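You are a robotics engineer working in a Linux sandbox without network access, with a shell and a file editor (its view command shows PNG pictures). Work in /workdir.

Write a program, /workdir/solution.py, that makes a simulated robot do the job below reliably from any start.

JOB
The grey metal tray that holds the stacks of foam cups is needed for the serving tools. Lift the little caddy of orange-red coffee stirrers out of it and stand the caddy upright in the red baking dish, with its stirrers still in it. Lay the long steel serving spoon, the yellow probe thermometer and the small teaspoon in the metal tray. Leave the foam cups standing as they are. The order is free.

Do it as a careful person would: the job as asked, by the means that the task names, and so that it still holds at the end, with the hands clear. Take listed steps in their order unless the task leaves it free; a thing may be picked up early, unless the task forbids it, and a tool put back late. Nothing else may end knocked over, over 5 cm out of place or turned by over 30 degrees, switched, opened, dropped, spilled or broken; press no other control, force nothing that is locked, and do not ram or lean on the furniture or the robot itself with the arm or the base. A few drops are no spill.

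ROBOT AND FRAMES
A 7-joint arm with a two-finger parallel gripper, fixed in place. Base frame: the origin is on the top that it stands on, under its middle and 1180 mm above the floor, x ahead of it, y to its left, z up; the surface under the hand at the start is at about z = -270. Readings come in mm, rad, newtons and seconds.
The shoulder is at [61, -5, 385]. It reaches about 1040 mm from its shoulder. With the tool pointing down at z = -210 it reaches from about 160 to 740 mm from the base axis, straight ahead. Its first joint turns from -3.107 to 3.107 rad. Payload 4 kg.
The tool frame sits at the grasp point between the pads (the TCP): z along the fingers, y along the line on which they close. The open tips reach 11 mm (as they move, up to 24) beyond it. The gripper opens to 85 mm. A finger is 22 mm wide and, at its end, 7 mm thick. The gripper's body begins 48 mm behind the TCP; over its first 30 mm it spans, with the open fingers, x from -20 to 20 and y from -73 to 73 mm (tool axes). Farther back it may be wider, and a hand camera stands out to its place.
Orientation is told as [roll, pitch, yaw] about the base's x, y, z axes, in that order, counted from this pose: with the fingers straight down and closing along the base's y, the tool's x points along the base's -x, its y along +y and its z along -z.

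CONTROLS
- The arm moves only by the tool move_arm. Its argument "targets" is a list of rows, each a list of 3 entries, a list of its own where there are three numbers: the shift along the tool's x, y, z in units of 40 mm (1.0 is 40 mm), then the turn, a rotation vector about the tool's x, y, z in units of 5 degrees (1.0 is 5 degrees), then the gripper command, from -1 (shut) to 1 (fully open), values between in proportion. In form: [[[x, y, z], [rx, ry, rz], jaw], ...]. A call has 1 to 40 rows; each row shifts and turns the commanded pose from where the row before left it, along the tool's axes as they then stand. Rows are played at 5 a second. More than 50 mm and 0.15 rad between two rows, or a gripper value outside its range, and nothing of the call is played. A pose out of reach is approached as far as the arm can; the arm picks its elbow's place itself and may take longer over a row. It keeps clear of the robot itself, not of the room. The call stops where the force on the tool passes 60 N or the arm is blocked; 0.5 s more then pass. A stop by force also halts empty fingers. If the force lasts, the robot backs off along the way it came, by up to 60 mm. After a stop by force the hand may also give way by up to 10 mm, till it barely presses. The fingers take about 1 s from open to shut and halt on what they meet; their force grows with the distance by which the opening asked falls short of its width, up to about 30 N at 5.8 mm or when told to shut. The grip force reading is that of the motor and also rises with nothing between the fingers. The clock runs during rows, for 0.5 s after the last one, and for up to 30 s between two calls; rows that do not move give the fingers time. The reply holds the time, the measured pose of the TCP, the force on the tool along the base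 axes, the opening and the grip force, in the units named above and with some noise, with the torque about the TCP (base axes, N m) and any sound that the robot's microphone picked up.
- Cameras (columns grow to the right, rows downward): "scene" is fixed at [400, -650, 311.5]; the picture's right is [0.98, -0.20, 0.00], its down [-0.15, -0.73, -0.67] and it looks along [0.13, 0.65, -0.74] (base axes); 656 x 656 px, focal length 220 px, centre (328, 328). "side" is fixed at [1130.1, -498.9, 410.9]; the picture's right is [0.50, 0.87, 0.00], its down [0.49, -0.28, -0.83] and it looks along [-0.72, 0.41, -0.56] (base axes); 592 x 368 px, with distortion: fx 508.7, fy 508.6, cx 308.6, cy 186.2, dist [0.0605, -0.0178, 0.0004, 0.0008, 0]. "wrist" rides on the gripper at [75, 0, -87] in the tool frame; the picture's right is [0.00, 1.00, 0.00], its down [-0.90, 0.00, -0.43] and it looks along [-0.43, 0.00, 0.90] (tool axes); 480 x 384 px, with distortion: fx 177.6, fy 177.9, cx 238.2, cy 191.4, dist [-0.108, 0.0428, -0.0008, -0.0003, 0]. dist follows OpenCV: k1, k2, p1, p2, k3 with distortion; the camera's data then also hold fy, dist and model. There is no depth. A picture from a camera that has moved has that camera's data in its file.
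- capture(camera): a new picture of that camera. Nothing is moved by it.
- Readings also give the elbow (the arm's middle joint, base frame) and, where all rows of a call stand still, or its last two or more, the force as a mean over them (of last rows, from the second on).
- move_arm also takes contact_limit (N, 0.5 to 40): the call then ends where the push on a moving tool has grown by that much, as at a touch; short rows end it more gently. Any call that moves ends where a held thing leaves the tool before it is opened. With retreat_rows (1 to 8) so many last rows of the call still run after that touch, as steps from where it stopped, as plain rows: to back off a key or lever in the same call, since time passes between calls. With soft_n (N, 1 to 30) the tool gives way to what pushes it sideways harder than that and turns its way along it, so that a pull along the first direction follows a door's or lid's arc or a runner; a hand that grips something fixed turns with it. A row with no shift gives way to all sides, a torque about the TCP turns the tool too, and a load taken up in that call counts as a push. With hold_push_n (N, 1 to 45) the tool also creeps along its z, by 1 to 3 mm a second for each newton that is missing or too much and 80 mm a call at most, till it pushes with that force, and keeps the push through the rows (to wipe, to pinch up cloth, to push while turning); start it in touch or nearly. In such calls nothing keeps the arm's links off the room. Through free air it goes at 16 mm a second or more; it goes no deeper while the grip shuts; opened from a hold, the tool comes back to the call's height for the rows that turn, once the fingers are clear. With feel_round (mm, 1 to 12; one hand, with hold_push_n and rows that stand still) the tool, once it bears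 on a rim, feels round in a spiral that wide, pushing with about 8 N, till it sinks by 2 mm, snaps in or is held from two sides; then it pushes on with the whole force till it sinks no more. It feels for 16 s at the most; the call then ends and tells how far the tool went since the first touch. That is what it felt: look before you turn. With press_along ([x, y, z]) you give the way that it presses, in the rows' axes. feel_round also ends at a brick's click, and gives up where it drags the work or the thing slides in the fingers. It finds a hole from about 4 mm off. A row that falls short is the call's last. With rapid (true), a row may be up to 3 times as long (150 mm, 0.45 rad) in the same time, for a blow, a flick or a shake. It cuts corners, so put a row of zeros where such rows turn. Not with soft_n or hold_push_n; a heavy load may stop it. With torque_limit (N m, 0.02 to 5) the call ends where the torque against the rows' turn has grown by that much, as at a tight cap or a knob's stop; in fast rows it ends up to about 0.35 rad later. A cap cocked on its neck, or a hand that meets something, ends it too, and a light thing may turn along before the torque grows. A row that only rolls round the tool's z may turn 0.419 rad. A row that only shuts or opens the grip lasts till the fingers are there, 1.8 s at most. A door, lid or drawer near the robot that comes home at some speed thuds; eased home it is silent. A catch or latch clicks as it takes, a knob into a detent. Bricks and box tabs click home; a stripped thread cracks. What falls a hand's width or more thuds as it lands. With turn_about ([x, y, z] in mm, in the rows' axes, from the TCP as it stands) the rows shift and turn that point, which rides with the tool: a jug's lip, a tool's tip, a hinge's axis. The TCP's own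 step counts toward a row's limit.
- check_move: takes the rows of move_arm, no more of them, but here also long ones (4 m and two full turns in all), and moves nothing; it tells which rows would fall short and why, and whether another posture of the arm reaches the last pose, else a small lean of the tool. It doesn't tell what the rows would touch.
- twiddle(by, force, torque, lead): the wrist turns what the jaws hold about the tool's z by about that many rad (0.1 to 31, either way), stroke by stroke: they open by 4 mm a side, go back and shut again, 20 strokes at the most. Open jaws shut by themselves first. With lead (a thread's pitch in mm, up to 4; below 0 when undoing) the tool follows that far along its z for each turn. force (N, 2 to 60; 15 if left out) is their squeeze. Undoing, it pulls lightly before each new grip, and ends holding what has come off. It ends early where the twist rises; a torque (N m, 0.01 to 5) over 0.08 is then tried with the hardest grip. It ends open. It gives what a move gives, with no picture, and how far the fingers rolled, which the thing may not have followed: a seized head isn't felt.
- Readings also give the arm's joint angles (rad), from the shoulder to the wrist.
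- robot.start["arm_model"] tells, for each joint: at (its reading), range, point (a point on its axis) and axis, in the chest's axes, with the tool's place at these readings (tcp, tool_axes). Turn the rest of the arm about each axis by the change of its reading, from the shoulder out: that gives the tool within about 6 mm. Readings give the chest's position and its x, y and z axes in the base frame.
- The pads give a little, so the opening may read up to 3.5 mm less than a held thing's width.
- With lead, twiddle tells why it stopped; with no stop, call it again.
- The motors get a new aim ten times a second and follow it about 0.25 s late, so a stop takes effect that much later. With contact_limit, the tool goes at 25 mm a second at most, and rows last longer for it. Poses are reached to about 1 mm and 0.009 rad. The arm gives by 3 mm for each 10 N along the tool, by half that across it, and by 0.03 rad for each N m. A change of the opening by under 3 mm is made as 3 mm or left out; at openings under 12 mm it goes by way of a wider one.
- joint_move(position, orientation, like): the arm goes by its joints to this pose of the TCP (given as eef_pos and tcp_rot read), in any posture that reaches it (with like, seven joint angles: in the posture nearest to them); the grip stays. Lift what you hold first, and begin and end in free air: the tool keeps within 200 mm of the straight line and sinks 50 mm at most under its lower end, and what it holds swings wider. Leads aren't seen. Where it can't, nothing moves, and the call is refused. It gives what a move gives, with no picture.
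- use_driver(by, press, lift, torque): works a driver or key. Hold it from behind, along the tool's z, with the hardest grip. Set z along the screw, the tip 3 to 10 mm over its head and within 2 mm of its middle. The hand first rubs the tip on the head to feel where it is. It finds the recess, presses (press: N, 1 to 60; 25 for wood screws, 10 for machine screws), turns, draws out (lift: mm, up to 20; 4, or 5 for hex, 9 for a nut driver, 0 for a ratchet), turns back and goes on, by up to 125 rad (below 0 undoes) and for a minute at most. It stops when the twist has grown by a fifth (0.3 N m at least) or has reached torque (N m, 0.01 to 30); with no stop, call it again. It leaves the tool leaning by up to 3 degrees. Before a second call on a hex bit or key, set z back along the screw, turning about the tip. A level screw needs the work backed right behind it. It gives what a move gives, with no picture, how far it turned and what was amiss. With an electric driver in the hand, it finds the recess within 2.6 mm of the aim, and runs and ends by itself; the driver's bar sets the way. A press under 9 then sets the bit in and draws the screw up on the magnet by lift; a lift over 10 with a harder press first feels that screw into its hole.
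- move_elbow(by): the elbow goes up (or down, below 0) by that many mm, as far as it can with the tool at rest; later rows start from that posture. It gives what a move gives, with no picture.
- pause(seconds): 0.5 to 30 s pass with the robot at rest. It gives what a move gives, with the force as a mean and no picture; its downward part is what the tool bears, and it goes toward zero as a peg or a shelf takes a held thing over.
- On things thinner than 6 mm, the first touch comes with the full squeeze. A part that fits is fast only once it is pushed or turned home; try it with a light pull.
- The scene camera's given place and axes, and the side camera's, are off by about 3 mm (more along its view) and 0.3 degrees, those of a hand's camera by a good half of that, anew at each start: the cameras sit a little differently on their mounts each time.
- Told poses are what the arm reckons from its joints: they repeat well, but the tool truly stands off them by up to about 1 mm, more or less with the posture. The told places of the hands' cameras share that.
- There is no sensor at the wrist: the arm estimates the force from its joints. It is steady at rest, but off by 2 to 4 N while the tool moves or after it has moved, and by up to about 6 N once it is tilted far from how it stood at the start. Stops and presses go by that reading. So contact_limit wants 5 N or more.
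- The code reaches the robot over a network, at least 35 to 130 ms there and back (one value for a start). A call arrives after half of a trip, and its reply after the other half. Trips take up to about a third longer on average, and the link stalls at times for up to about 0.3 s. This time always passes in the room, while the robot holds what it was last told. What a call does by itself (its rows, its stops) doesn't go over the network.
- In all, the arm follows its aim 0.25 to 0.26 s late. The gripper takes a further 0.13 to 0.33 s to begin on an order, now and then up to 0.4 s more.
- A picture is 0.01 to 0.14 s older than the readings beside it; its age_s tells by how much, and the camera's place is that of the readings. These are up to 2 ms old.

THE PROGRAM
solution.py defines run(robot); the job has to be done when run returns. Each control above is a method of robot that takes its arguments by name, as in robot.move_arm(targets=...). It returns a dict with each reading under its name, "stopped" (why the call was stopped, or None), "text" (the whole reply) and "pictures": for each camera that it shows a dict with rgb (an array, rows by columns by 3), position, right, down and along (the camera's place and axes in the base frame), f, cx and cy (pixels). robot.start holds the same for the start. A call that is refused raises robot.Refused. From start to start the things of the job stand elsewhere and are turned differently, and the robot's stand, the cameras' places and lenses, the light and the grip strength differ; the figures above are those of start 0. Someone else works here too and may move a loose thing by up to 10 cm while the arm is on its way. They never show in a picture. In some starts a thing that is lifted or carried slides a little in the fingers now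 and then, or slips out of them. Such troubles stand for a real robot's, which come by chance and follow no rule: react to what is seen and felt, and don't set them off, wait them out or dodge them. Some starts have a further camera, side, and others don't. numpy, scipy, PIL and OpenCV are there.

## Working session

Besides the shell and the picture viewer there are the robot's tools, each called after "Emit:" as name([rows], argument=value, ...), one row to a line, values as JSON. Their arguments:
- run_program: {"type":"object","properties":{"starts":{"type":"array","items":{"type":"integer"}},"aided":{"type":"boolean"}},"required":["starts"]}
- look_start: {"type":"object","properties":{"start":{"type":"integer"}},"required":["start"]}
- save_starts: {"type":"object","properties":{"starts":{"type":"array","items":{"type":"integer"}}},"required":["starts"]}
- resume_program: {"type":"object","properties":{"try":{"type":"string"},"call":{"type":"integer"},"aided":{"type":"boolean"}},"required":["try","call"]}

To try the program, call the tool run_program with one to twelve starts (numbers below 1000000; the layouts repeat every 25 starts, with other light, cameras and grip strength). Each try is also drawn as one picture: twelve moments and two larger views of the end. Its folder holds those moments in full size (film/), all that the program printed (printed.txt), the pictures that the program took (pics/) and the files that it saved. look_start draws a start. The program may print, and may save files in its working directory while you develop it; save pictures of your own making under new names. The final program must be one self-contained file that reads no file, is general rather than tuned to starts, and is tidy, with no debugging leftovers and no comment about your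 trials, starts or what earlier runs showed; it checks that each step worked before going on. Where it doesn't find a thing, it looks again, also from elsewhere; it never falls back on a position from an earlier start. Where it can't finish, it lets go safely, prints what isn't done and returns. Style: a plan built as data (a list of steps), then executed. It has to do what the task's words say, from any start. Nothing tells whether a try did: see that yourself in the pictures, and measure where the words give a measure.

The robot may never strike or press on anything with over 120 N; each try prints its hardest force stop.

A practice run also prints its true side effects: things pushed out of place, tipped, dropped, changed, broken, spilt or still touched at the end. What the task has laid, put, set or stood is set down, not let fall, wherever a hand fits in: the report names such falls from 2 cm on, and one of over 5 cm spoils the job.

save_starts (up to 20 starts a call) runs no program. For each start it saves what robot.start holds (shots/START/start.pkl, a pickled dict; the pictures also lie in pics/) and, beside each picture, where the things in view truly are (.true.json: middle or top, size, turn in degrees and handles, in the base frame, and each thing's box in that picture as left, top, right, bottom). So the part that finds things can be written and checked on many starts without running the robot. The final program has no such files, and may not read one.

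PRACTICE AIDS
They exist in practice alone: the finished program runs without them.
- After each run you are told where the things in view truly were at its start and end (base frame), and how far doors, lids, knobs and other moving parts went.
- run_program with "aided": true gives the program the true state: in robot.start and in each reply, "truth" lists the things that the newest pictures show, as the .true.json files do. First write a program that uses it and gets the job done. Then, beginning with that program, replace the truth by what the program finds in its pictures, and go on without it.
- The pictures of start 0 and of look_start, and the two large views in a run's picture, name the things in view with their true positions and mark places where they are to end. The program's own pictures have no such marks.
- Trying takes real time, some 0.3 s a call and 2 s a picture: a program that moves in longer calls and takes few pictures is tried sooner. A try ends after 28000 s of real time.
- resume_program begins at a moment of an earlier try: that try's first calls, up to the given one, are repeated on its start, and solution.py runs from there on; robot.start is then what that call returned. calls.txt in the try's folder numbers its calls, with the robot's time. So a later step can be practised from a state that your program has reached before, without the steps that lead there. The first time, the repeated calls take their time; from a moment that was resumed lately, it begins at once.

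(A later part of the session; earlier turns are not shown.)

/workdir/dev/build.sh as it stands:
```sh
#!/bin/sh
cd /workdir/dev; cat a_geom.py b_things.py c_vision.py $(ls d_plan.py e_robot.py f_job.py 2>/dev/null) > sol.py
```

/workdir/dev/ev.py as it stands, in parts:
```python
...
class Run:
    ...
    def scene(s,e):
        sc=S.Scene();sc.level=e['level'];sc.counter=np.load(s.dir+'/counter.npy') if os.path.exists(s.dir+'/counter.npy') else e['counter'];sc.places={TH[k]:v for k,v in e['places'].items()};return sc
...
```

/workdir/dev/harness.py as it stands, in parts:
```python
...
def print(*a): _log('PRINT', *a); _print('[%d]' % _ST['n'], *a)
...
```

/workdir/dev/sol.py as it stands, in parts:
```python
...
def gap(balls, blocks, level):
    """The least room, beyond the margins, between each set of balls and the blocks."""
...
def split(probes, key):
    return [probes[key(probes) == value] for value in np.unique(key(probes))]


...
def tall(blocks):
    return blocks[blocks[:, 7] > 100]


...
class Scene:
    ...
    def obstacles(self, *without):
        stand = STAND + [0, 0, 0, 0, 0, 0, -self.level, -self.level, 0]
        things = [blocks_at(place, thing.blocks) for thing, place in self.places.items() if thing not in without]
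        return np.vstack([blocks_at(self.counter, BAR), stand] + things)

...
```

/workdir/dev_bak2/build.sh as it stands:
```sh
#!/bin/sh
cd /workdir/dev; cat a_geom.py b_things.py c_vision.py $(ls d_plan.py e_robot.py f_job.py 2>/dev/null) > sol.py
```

```bash
cd /workdir/dev; sed -n 901,1452p sol.py
```

```text
    for rank, grip in enumerate(thing.grips):
        leans = np.arange(-grip.lean, grip.lean + 0.01, 0.1)
        rolls = np.unique(np.linspace(-grip.roll, grip.roll, 7))
        spot, flip, lean, roll = combos(range(len(grip.at)), (0, 1), leans, rolls).T
        inner = tips_at(np.column_stack([np.take(grip.at, spot.astype(int)), 0 * spot, 0 * spot + grip.tips,
                                         grip.across + np.pi * flip, lean, roll]), grip.opening, grip.width)
        poses = hand_at(place, scene.foot(thing), inner)
        costs = (effort(poses) + effort(poses + 70 * UP) + 60 * rank + 5 * spot + 8 * flip
                 + np.where(lean > 0, 40, 120) * lean ** 2 + 900 * roll ** 2)
        usable = np.isfinite(costs)
        if usable.any():
            inner, poses, costs, balls = inner[usable], poses[usable], costs[usable], hand_balls(grip.opening)
            free = room_above(scene, poses, balls, others)
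            costs += 3 * strain(free, 15) + strain(room(scene, poses, balls, own), 1)
            found += [(cost, Hold(thing, grip, pose)) for cost, pose in zip(costs, inner) if np.isfinite(cost)]
    return sorted(found, key=lambda item: item[0])


def goals_in(scene, thing, container):
    """The places where a thing has room on a container's floor, and their costs."""
    half_x, half_y, floor = container.floor
    if thing in UTENSILS:
        yaws = np.radians([side + turn for side in (-90, 90) for turn in (-40, -18, -12, -6, 0, 6, 12, 18, 40)])
        spots = combos(np.arange(-100, 101, 8), np.arange(-40, 141, 6), yaws)
        costs = 0.2 * thing.radius * np.abs(np.cos(spots[:, 2])) - 0.08 * np.abs(spots[:, 0])
    else:
        spots = combos((-30, -15, 0, 15, 30), (-10, 0, 10), np.radians(np.arange(0, 360, 15)))
        costs = 0.3 * np.abs(spots[:, 0]) + 0.8 * np.abs(spots[:, 1]) + 5 * np.abs(np.sin(spots[:, 2]))
    inside = (np.abs(placed(spots, thing.balls)[..., :2]) < (half_x, half_y)).all((1, 2))
    places, costs = compose(scene.places[container], spots[inside]), costs[inside]
    free = gap(placed(places, thing.balls, scene.level + floor), scene.obstacles(thing), scene.level)
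    costs = costs + 4 * strain(free, 22)
    return places[np.isfinite(costs)], costs[np.isfinite(costs)]


def plan_transfer(scene, holds, container):
    """Of the holds and of all places in the container, the best pair: the hold and the pose to let go at."""
    if not holds:
        return None
    thing = holds[0][1].thing
    places, place_costs = goals_in(scene, thing, container)
    best, tried = (np.inf, None), set()
    for hold_cost, hold in holds:
        kind = (hold.grip, *np.round(hold.inner[3:5], 2))
        if kind in tried or not len(places) or hold_cost + place_costs.min() >= best[0]:
            continue
        tried.add(kind)
        level_hand = hold.inner * [1, 0, 1, 1, 1, 0] if hold.inner[5] else hold.inner
        poses = hand_at(places, scene.level + container.floor[2], level_hand)
        swing = np.abs(poses[:, 3] - hand_at(scene.places[thing], 0, hold.inner)[3])
        costs = hold_cost + place_costs + effort(poses) + effort(poses + 70 * UP) + 4 * swing
        for batch in np.array_split(np.argsort(costs), len(costs) // 100 + 1):
            if costs[batch[0]] >= best[0]:
                break
            free = room_above(scene, poses[batch], hand_balls(hold.release), scene.obstacles(thing))
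            totals = costs[batch] + 3 * strain(free, 20)
            if totals.min() < best[0]:
                best = (totals.min(), (hold, poses[batch[totals.argmin()]]))
    return best[1]


def plan_pull(scene, thing):
    """How to draw a far thing nearer with the shut fingertips: the pose behind it and the pose at the end."""
    place, grip = scene.places[thing], thing.grips[0]
    spot = compose(place, (grip.at[-1], 0, 0))
    across = place[2] + np.copysign(np.pi / 2, np.sin(bearing(spot) - place[2]))
    turn, lean, beyond, way = combos(np.arange(-0.6, 0.61, 0.15), np.arange(0.2, 1.11, 0.1),
                                     grip.width / 2 + np.arange(16, 70, 6), (-0.4, 0, 0.4)).T
    hooks = untwisted(tips_at(np.column_stack([spot[:2] + beyond[:, None] * unit(across), 0 * lean + scene.level + 3,
                                               across + turn, lean, 0 * lean]), 0, 0))
    shifts = np.column_stack([-unit(across + way), np.zeros((len(way), 4))])
    ends = hooks + shifts * (beyond - grip.width / 2 + 60)[:, None]
    moved = place + shifts[:, :3] * 80
    balls, others = hand_balls(0), scene.obstacles(thing)
    own = blocks_at(place, thing.blocks)
    costs = (effort(hooks) + effort(hooks + 60 * UP) + 30 * (lean ** 2 + turn ** 2) + 0.1 * beyond
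             + 20 * np.abs(wrap(across + way - bearing(spot)))
             + strain(room(scene, hooks, balls, own), 5) + strain(room(scene, hooks, balls, COUNTER), 1)
             + strain(np.minimum(*[room_above(scene, poses, balls, others) for poses in (hooks, ends)]), 15)
             + strain(gap(placed(moved, thing.balls, scene.level), others, scene.level) + 25, 45))
    costs[~scene.on_counter(ends[:, :2], 10)] = np.inf
    if not np.isfinite(costs.min()):
        raise Trouble(f"the {thing.name} is out of reach")
    return hooks[costs.argmin()], ends[costs.argmin()], moved[costs.argmin()]


def plan_look(scene, start, target, height, balls, used=()):
    """A pose from which the hand's camera sees a spot from about that height, away from the used eyes."""
    turn, lean, rise = combos(np.arange(-2.4, 2.5, 0.3), np.arange(0, 0.8, 0.15), (0, 40, 90, 160, 260)).T
    heading, high = bearing(target) + turn, height + rise
    eyes = np.column_stack([target[:2] - unit(heading) * (high * np.tan(lean - 0.08))[:, None], scene.level + high])
    poses = np.column_stack([eyes, heading, lean, 0 * lean])
    poses[:, :3] -= tool_axes(poses) @ CAMERA_AT
    poses, blocks = untwisted(poses), hazards(scene)
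    sight = np.linspace(np.r_[target[:2], scene.level], eyes, 12, axis=1)
    sight = np.concatenate([sight, np.broadcast_to(np.linspace(50, 5, 12)[:, None], (len(eyes), 12, 1))], -1)
    tall = scene.obstacles()
    costs = (effort(poses) + 2 * strain(room(scene, poses, balls, blocks) - 10, 35) + 150 * lean ** 2 + 0.25 * rise
             + 4 * np.abs(poses[:, 3] - start[3])
             + np.maximum(-gap(sight, tall[tall[:, 7] > 110], scene.level), 0))
    for eye in used:
        costs += np.maximum(110 - np.linalg.norm(eyes - eye, axis=1), 0)
    return poses[costs.argmin()] if np.isfinite(costs.min()) else None


def plan_route(scene, start, goal, balls, blocks, climb):
    """Waypoints from one pose to another: up, over, straight or by a lane along the counter, and down.

    climb is the cost of each mm of height, against 1 for each mm of the way.
    """
    ends = np.array([start, goal])
    least_room = min(room(scene, ends, balls, blocks).min(), 0) - 1
    least_slack = min(posture(ends)[0].min(), 0) - 3

    def strains(poses):
        reached = strain(posture(poses)[0] - least_slack, 1)
        return reached + strain(room(scene, poses, balls, blocks) - least_room, 30)

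    @lru_cache(maxsize=None)
    def length(a, b):
        return np.linalg.norm(np.subtract(b, a) * [1, 1, 1, 60, 60, 60])

    @lru_cache(maxsize=None)
    def toll(a, b):
        return 0.1 * max(length(a, b), 1) * strains(between(np.array(a), np.array(b), 15, 0.1)).mean()

    start, goal = tuple(start), tuple(goal)
    first, last = relative(scene.counter, ends[:, :2])[:, 1]
    grid = combos(np.arange(90, COUNTER_DEPTH, 45), np.linspace(0, 1, 4), (0, 0.5, 1))
    spots = placed(scene.counter, np.column_stack([grid[:, 0], first + grid[:, 1] * (last - first), 0 * grid[:, 0]]))
    lanes = np.column_stack([spots, ends[0, 3:] + grid[:, 2:] * (ends[1] - ends[0])[3:]])
    ahead = grid[None] - grid[:, None]
    follows = (ahead[..., 0] == 0) & (ahead[..., 1] > 0) & (ahead[..., 2] >= 0)
    routes = []
    for z in np.unique(np.maximum(scene.level + np.array([60, 80, 100, 125, 160, 220, 300, 380, 450, 540]),
                                  ends[:, 2].min())):
        over_start, over_goal = ((*pose[:2], max(z, pose[2]), *pose[3:]) for pose in (start, goal))
        exits = [tuple(over_start + np.r_[shift, 0, 0, 0, 0]) for shift in combos((0, -45, 45), (0, -45, 45))]
        leave = min(exits, key=lambda pose: toll(start, pose) + 2 * length(over_start, pose))
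        fixed = climb * z + toll(start, leave) + toll(over_goal, goal) + length(start, leave) + length(over_goal, goal)
        free = np.isfinite(strains(lanes + z * UP))
        vias = [tuple(pose) for pose in lanes + z * UP]
        detours = ([[]] + [[vias[k]] for k in np.flatnonzero(free)]
                   + [[vias[j], vias[k]] for j, k in np.argwhere(follows & free & free[:, None])])
        for detour in detours:
            stops = [leave, *detour, over_goal]
            routes.append((fixed + sum(map(length, stops, stops[1:])) + 40 * len(detour), stops))
    best = (np.inf, None)
    for cost, stops in sorted(routes):
        if cost >= best[0]:
            break
        for k in (-2, 0, 1)[:len(stops) - 1]:
            cost += toll(stops[k], stops[k + 1]) if cost < best[0] else 0
        if cost < best[0]:
            best = (cost, stops + [goal])
    if best[1] is None:
        raise NoWay("there is no clear way for the hand")
    return np.array(best[1])


# ---------------------------------------------------------------- the robot

class Arm:
    """The robot's controls in terms of poses."""

    def __init__(self, robot):
        self.robot, self.reading = robot, robot.start
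        self.asked = FULL_OPEN      # the opening that the fingers are told to have
        self.open_air = -np.inf     # the height from which nothing stands near the hand

    @property
    def opening(self):
        return float(self.reading["opening"])

    @property
    def pose(self):
        axes = Rotation.from_euler("xyz", self.reading["tcp_rot"]).as_matrix() * [-1, -1, 1]
        angles = Rotation.from_matrix(axes).as_euler("ZYX") * [1, -1, 1]
        joints = self.reading["joint angles"]
        return untwisted(np.r_[self.reading["eef_pos"], angles], joints[4] + joints[6])

    def row(self, shift=(0., 0., 0.), turn=(0., 0., 0.)):
        return [[float(mm) / 40 for mm in shift], [float(np.degrees(rad)) / 5 for rad in turn],
                2 * self.asked / FULL_OPEN - 1]

    def rows(self, start, end, step):
        poses = between(start, end, step, min(0.003 * step + 0.02, 0.13))
        axes = tool_axes(poses)
        shifts = np.einsum("nji,nj->ni", axes[:-1], np.diff(poses[:, :3], axis=0))
        turns = Rotation.from_matrix(axes[:-1].transpose(0, 2, 1) @ axes[1:]).as_rotvec()
        return [self.row(shift, turn) for shift, turn in zip(shifts, turns)]

    def play(self, rows, **limits):
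        """Play rows; returns why they were stopped, if they were."""
        for first in range(0, len(rows), 40):
            self.reading = self.robot.move_arm(targets=rows[first:first + 40], **limits)
            if self.reading["stopped"]:
                return self.reading["stopped"]
        return None

    def move(self, pose, step, **limits):
        """Go straight to a pose, by so many mm a row."""
        return self.play(self.rows(self.pose, pose, step) + [self.row()], **limits)

    def is_at(self, pose, within=5.):
        miss = self.pose - pose
        return np.linalg.norm(miss[:3]) < within and np.abs(wrap(miss[3:])).max() < within / 100

    def follow(self, pose, step):
        """Go straight to a pose, and see that the hand is there."""
        for _ in range(2):
            stopped = self.move(pose, step)
            if stopped or self.is_at(pose, 2.5):
                break
        if stopped or not self.is_at(pose):
            raise Trouble(stopped or "the arm fell short of a pose")

    def hop(self, pose):
        """Go to a pose close by through the joints, which keeps the arm in its planned posture.

        From another posture that would swing the hand about, so low down it then goes straight instead.
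        """
        joints = posture(pose[None])[1][0]
        if pose[2] < self.open_air and sway(self.reading["joint angles"], joints) > 10:
            return self.move(pose, 20)
        angles = Rotation.from_matrix(tool_axes(pose) * [-1, 1, -1]).as_euler("xyz")
        try:
            self.reading = self.robot.joint_move(position=pose[:3].tolist(), orientation=angles.tolist(),
                                                 like=joints.tolist())
        except self.robot.Refused:
            return self.move(pose, 20)
        return self.reading["stopped"]

    def travel(self, path):
        """Go through waypoints in free air."""
        for goal in path:
            for pose in [] if self.is_at(goal, 2) else hops(self.pose, goal):
                stopped = self.hop(pose)
                if stopped:
                    raise Trouble(stopped)
        if not self.is_at(path[-1], 2.5):
            self.follow(path[-1], 10)

    def feel_down(self, pose, expected):
        """Go gently down to a pose till the hand touches. A touch above the expected height is tried twice."""
        touched = self.move(pose, 4, contact_limit=6)
        for _ in range(3):
            height = self.pose[2]
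            if not touched or height < expected:
                break
            touched = self.move(pose, 2, contact_limit=6)
            if height - self.pose[2] < 3:
                break
        return bool(touched)

    def set_opening(self, opening):
        self.asked = opening
        self.play([self.row()] * 3)

    def look(self, camera, balls):
        """A new picture, without what the balls on the tool hide."""
        return View(self.robot.capture(camera=camera)["pictures"][camera], carried(self.pose[None], balls)[0])

# ---------------------------------------------------------------- the job

class Job:
    ATTEMPTS, REPEATS = 12, 5                 # for each thing, and with one and the same trouble
    SURVEY_HEIGHT, LOOK_HEIGHT = 510., 280.   # of the hand's camera over the counter
    SWEEPS = ((30, 0, SURVEY_HEIGHT), (170, 115, 400.), (-110, 60, 400.))   # across, along and over the counter

    def __init__(self, robot):
        self.arm, self.scene = Arm(robot), Scene()
        self.hold = None        # how the hand holds a thing, while it does
        self.source = None      # the pose at which it took that thing
        self.doubted = {}       # where things were when a glance from close by last missed them

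    # -- moving

    def balls(self):
        return self.hold.balls if self.hold else hand_balls(round(self.arm.asked))

    def go(self, goal):
        """Take the hand, and what it holds, to a pose by a clear way."""
        blocks = hazards(self.scene, self.hold and self.hold.thing)
        self.arm.travel(plan_route(self.scene, self.arm.pose, goal, self.balls(), blocks, 3 if self.hold else 0.3))

    def rise(self, by):
        self.arm.move(self.arm.pose + 12 * UP, 4)
        self.arm.move(self.arm.pose + (by - 12) * UP, 15)

    # -- looking

    def look(self, camera="wrist"):
        return self.arm.look(camera, self.balls())

    def view_of(self, target, height, used=()):
        """A list with a picture of a spot, or without one where the hand cannot go for it."""
        pose = plan_look(self.scene, self.arm.pose, target, height, self.balls(), [view.place for view in used])
        if pose is None:
            return []
        try:
            self.go(pose)
        except NoWay:
            return []
        return [self.look()]

    def find_counter(self):
        """From high up, find the dish, and by it the counter's height and frame."""
        arm, scene = self.arm, self.scene
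        views, high = [self.look("scene")], arm.pose
        high[2] = max(high[2], min(high[2] + 220, 510))
        arm.move(high, 30)
        for heading in np.linspace(high[3], bearing(high), 3):
            arm.travel([np.r_[high[:3], heading, 0, 0]])
            views.append(self.look())
        scene.find_level(views, high)
        for turn in (0, 0.5, -0.5, -1.1, 0, 1.1):
            aim = scene.places.get(DISH, high)
            way = np.clip(bearing(aim) + turn, -2, 2)
            out = np.clip(np.hypot(*(aim[:2] - SHOULDER[:2])) - 75, 300, 500)
            arm.travel([np.r_[SHOULDER[:2] + out * unit(way), high[2], way, 0, 0]])
            views.append(self.look())
            if scene.find_level(views, high):
                scene.find_counter(views)
                arm.open_air = scene.level + 410
                return views
        raise Trouble(f"the {DISH.name} is not in sight")

    def sweep(self, across, shift, height):
        """Pictures from above, in a row along the part of the counter that the arm can reach."""
        scene = self.scene
        spots = [compose(scene.middle, (across, shift + along, 0)) for along in range(-920, 921, 230)]
        spots = [spot for spot in spots if 240 < np.hypot(*(spot[:2] - SHOULDER[:2])) < 1000
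                 and abs(wrap(bearing(spot) - bearing(scene.places[DISH]))) < 1.6 and abs(bearing(spot)) < 1.9]
        if spots and np.hypot(*(spots[0] - self.arm.pose[:3])[:2]) > np.hypot(*(spots[-1] - self.arm.pose[:3])[:2]):
            spots.reverse()
        return [view for spot in spots for view in self.view_of(spot, height)]

    def survey(self):
        """Find all things. The tray is believed at once only if the caddy is seen in it."""
        scene = self.scene
        views = self.find_counter()
        for row in self.SWEEPS:
            views += self.sweep(*row)
            scene.settle_level(views)
            scene.find_counter(views)
            scene.find_joints(views[1:])
            scene.places, scene.certain = {DISH: scene.places[DISH]}, set()
            if scene.search(TRAY, views) > TRAY.sure:
                scene.search_loose(views[1:], {})
                if CADDY in scene.places and scene.container_of(CADDY) is TRAY:
                    return
        if TRAY not in scene.certain:
            raise NotFound(f"the {TRAY.name} is not in sight")

    def inspect(self, thing):
        """Whether close looks show a thing at or near its supposed place. More looks that agree may be fainter."""
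        scene, views = self.scene, []
        for higher, needed, hopeless in ((0, 1, 0), (0, 0.9, 0.4), (110, 0.8, 0.5), (-50, 0.7, 0.6), (0, 0.7, 1)):
            aim = scene.places[thing]
            views += self.view_of(aim, self.LOOK_HEIGHT + higher + 130 * (thing is TRAY), views)
            clearness = scene.update(thing, views[-2:]) / thing.sure
            if clearness > needed and np.hypot(*(scene.places[thing] - aim)[:2]) < 35:
                scene.certain.add(thing)
                return True
            if clearness < hopeless:
                break
        scene.certain.discard(thing)
        return False

    def locate(self, thing):
        """Find a thing in fresh pictures: near where it was, or else anywhere on the counter."""
        scene = self.scene
        if thing in scene.places and self.inspect(thing):
            return
        for row in self.SWEEPS:
            views, empty = self.sweep(*row), []
            for _ in range(3):
                if thing.floor:
                    scene.search(thing, views, empty)
                else:
                    scene.search_loose(views, {thing: empty})
                if thing not in scene.places:
                    break
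                empty.append(scene.places[thing])
                if self.inspect(thing):
                    return
        raise NotFound(f"the {thing.name} is not in sight")

    def glance(self, thing):
        """Whether a thing is still in its place, as seen from where the hand is. A full look overrules a glance."""
        place = self.scene.places[thing]
        if thing in self.doubted and thing.apart(place, self.doubted[thing]) < 10:
            return True
        if self.scene.still_there(thing, [self.look()] + ([self.look("scene")] if thing.floor else [])):
            return True
        self.doubted[thing] = place
        return False

    def contents_moved(self, container):
        """Whether what already lies in a container is seen elsewhere than it was."""
        others = [thing for thing in self.scene.contents(container) if thing is not self.hold.thing]
        return bool(others) and self.scene.moves_seen(others, [self.look()])

    # -- handling

    def check_grip(self, rolled=False):
        """See that the fingers hold their thing; with rolled, it may have rolled onto a thinner side."""
        width = self.hold.grip.width
        if not (1 if rolled else 0.8 * width - 3) < self.arm.opening < 1.1 * width + 5:
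            raise Trouble(f"the fingers do not hold the {self.hold.thing.name}")

    def pick_up(self, hold):
        arm, scene, thing, grip = self.arm, self.scene, hold.thing, hold.grip
        pose = hand_at(scene.places[thing], scene.foot(thing), hold.inner)
        above = pose + (thing.blocks[:, 7].max() + 18 - grip.tips) * UP
        roomy = room_above(scene, above[None], hand_balls(FULL_OPEN), scene.obstacles(thing))[0] > 3
        arm.set_opening(FULL_OPEN if roomy else grip.opening)   # open fingers hide less of the thing
        self.go(above)
        if not self.glance(thing):
            raise Trouble(f"the {thing.name} does not show where it was")
        arm.set_opening(grip.opening)
        if thing in UTENSILS:
            touch = pose - (pose[2] - scene.foot(thing) - tip_drop(pose, grip.opening)) * UP
            if not arm.feel_down(touch - 20 * UP, touch[2] + 3) or arm.pose[2] > touch[2] + scene.doubt:
                raise Trouble(f"the fingers did not come down beside the {thing.name}")
            pose[2] += scene.touched(arm.pose[2] - touch[2])
            arm.move(pose, 4)
        elif arm.feel_down(pose, pose[2] + 3) and not arm.is_at(pose):
            raise Trouble(f"the fingers did not come down beside the {thing.name}")
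        arm.set_opening(0)
        self.hold, self.source = hold, pose
        self.check_grip()
        arm.follow(pose + 40 * UP, 8)
        self.check_grip()

    def put_in(self, container, pose):
        above = (container.rim + 22 - container.floor[2]) * UP
        for _ in range(3):
            self.go(pose + above)
            self.check_grip(rolled=self.hold.thing in UTENSILS)
            if not self.glance(container):
                self.locate(container)
            elif not self.contents_moved(container):
                self.arm.feel_down(pose - 16 * UP, pose[2] + 5)
                if self.arm.pose[2] < pose[2] + 18:
                    return self.open_hand()
                self.arm.follow(pose + above, 8)
                self.locate(container)
            plan = plan_transfer(self.scene, [(0., self.hold)], container)
            if plan is None:
                break
            pose = plan[1]
        raise Trouble(f"there is no sure place for the {self.hold.thing.name} in the {container.name}")

    def open_hand(self):
        hold, self.hold = self.hold, None
        self.scene.places[hold.thing] = hold.place(self.arm.pose)
        self.arm.set_opening(hold.release)
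        self.rise(hold.thing.blocks[:, 7].max() + 25 - hold.grip.tips)

    def pull_nearer(self, thing):
        hook, end, moved = plan_pull(self.scene, thing)
        self.arm.set_opening(0)
        self.go(hook + 45 * UP)
        if not self.arm.feel_down(hook, hook[2] + 3) or self.arm.is_at(hook):
            self.arm.move(end, 5, contact_limit=12)
            self.scene.places[thing] = moved
            self.arm.move(self.arm.pose + 8 * (hook - end) / np.linalg.norm(hook - end), 4)
        self.rise(50)

    def let_go(self):
        """Leave the hand empty and off the counter; a thing that is still held goes back where it was."""
        if self.hold and self.arm.opening > 1:
            try:
                if self.arm.pose[2] > self.source[2] + 5:
                    self.go(self.source + 25 * UP)
            except Trouble as trouble:
                print(f"setting the {self.hold.thing.name} down here: {trouble}")
            self.arm.feel_down(np.r_[self.arm.pose[:2], self.source[2] - 16, self.arm.pose[3:]], self.source[2] + 5)
        if self.hold:
            self.open_hand()
        elif self.arm.pose[2] < self.scene.level + 70:
            self.rise(50)

    def is_in(self, thing, container):
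        self.locate(thing)
        if self.scene.container_of(thing) is container and not self.glance(container):
            self.locate(container)
        return self.scene.container_of(thing) is container

    def carry(self, thing, container):
        scene = self.scene
        plan = plan_transfer(scene, holds_of(scene, thing, scene.places[thing]), container)
        if plan:
            self.pick_up(plan[0])
            self.put_in(container, plan[1])
        elif thing in UTENSILS and len(goals_in(scene, thing, container)[0]):
            self.pull_nearer(thing)
        else:
            raise Trouble(f"the hand has no room to bring the {thing.name} into the {container.name}")

    def transfer(self, thing, container):
        """Bring a thing into a container, and see that it is there. A trouble that repeats calls for a look round."""
        troubles = Counter()
        for attempts_left in range(self.ATTEMPTS, -1, -1):
            try:
                if self.is_in(thing, container):
                    return
                if attempts_left:
                    self.carry(thing, container)
            except Trouble as trouble:
                print(f"{thing.name}: {trouble}")
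                self.let_go()
                troubles[str(trouble)] += 1
                if isinstance(trouble, NotFound) or troubles[str(trouble)] >= self.REPEATS:
                    break
                if troubles[str(trouble)] == 2:
                    self.scene.moves_seen(list(self.scene.places), self.sweep(*self.SWEEPS[0]))
        raise Trouble(f"the {thing.name} is not in the {container.name}")

    def withdraw(self):
        self.arm.set_opening(FULL_OPEN)
        self.view_of(self.scene.places[DISH], self.SURVEY_HEIGHT)


TRANSFERS = [
    ("stand the stirrer caddy in the baking dish", Job.transfer, (CADDY, DISH)),
    ("lay the serving spoon in the tray", Job.transfer, (SERVING_SPOON, TRAY)),
    ("lay the thermometer in the tray", Job.transfer, (THERMOMETER, TRAY)),
    ("lay the teaspoon in the tray", Job.transfer, (TEASPOON, TRAY)),
]

PLAN = [
    ("find the things on the counter", Job.survey, ()),
    *TRANSFERS,
    *TRANSFERS,   # a second round sees that all still holds, and mends what does not
    ("take the hand clear", Job.withdraw, ()),
]


def run(robot):
    job, undone = Job(robot), {what: "not begun" for what, _, _ in PLAN}
    for what, step, arguments in PLAN:
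        try:
            step(job, *arguments)
            undone.pop(what, None)
        except Trouble as trouble:
            undone[what] = trouble
            if step is Job.survey:
                break
    print("\n".join(f"Not done: {what} ({why})" for what, why in undone.items()) or "The job is done.")
```

```bash
cd /workdir/dev; cp -r /workdir/dev /workdir/dev_bak3 2>/dev/null
python3 - <<'E'
import re
def sub(f,pairs):
    s=open(f).read()
    for a,b in pairs:
        assert s.count(a)==1,(f,a,s.count(a))
        s=s.replace(a,b)
    open(f,'w').write(s)
sub('d_plan.py',[("    tall = scene.obstacles()\n",""),
 ("np.maximum(-gap(sight, tall[tall[:, 7] > 110], scene.level), 0))","np.maximum(-gap(sight, tall(scene.obstacles()), scene.level), 0))")])
sub('c_vision.py',[("blocks[:, 7] > 100]","blocks[:, 7] > 110]")]) if False else None
# two blank lines between the parts
for f in 'a_geom b_things c_vision d_plan e_robot f_job'.split():
    s=open(f+'.py').read().strip('\n')+'\n'
    if f!='f_job': s+='\n\n'
    open(f+'.py','w').write(s)
E
sh build.sh
grep -n "^STAND" -A2 sol.py
python3 - <<'E'
import ast,re,collections
s=open('/workdir/dev/sol.py').read()
t=ast.parse(s)
names=collections.Counter(re.findall(r'[A-Za-z_]\w*',s))
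for n in ast.walk(t):
    if isinstance(n,(ast.FunctionDef,ast.ClassDef)) and names[n.name]<2: print('unused',n.name)
    if isinstance(n,ast.Name) and isinstance(n.ctx,ast.Store) and names[n.id]<2: print('unused var',n.id,n.lineno)
    if isinstance(n,ast.FunctionDef):
        body=ast.get_source_segment(s,n)
        c=collections.Counter(re.findall(r'[A-Za-z_]\w*',body))
        for a in n.args.args:
            if c[a.arg]<2 and a.arg!='self': print('unused arg',n.name,a.arg)
        for m in ast.walk(n):
            if isinstance(m,ast.Name) and isinstance(m.ctx,ast.Store) and c[m.id]<2 and m.id!='_': print('unused local',n.name,m.id)
print([i for i,l in enumerate(s.split('\n')) if len(l)>120], '\n\n\n\n' in s)
E
grep -n -B3 -A2 '^# -----' sol.py | cut -c1-80; grep -n "open(\|side\"\|truth\|pickle" sol.py
```

```text
297:STAND = np.vstack([block(14, 45, 108, 176, 102, 45), block(0, 0, 115, 115, 50, corner=115),
298-                   block(-45, 170, 42, 42, 1200, corner=42), block(60, 0, 50, 50, 330, corner=50)])
299-
[] False
29-    """A thing shows nowhere on the counter."""
30-
31-
32:# ---------------------------------------------------------------- geometry
33-
34-def wrap(angle):
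--
111-    return (least - radius).min(-1)
112-
113-
114:# ---------------------------------------------------------------- the hand
115-
116-FULL_OPEN = 85.
--
142-    return np.concatenate([centres, np.broadcast_to(balls[:, 3:], centres.sh
143-
144-
145:# ---------------------------------------------------------------- the thing
146-
147-def outline(points, depth=10., side=0, hole=False, closed=True, spacing=6.):
--
298-                   block(-45, 170, 42, 42, 1200, corner=42), block(60, 0, 50
299-
300-
301:# ---------------------------------------------------------------- pictures
302-
303-class View:
--
750-    return np.vstack(inner), np.vstack(outer)
751-
752-
753:# ---------------------------------------------------------------- planning
754-
755-SHOULDER = np.array([60., 0., 385.])
--
1056-    return np.array(best[1])
1057-
1058-
1059:# ---------------------------------------------------------------- the robo
1060-
1061-class Arm:
--
1160-        return View(self.robot.capture(camera=camera)["pictures"][camera], 
1161-
1162-
1163:# ---------------------------------------------------------------- the job
1164-
1165-class Job:
```

```bash
cd /workdir/dev; cp sol.py ../solution.py; cd ..; python3 -c "import solution; print([p[0] for p in solution.PLAN])"; rm -rf __pycache__; ls
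```

```text
['find the things on the counter', 'stand the stirrer caddy in the baking dish', 'lay the serving spoon in the tray', 'lay the thermometer in the tray', 'lay the teaspoon in the tray', 'stand the stirrer caddy in the baking dish', 'lay the serving spoon in the tray', 'lay the thermometer in the tray', 'lay the teaspoon in the tray', 'take the hand clear']
dev
dev_bak1
dev_bak2
dev_bak3
pics
runs
shots
solution.py
start0
summ.py
```

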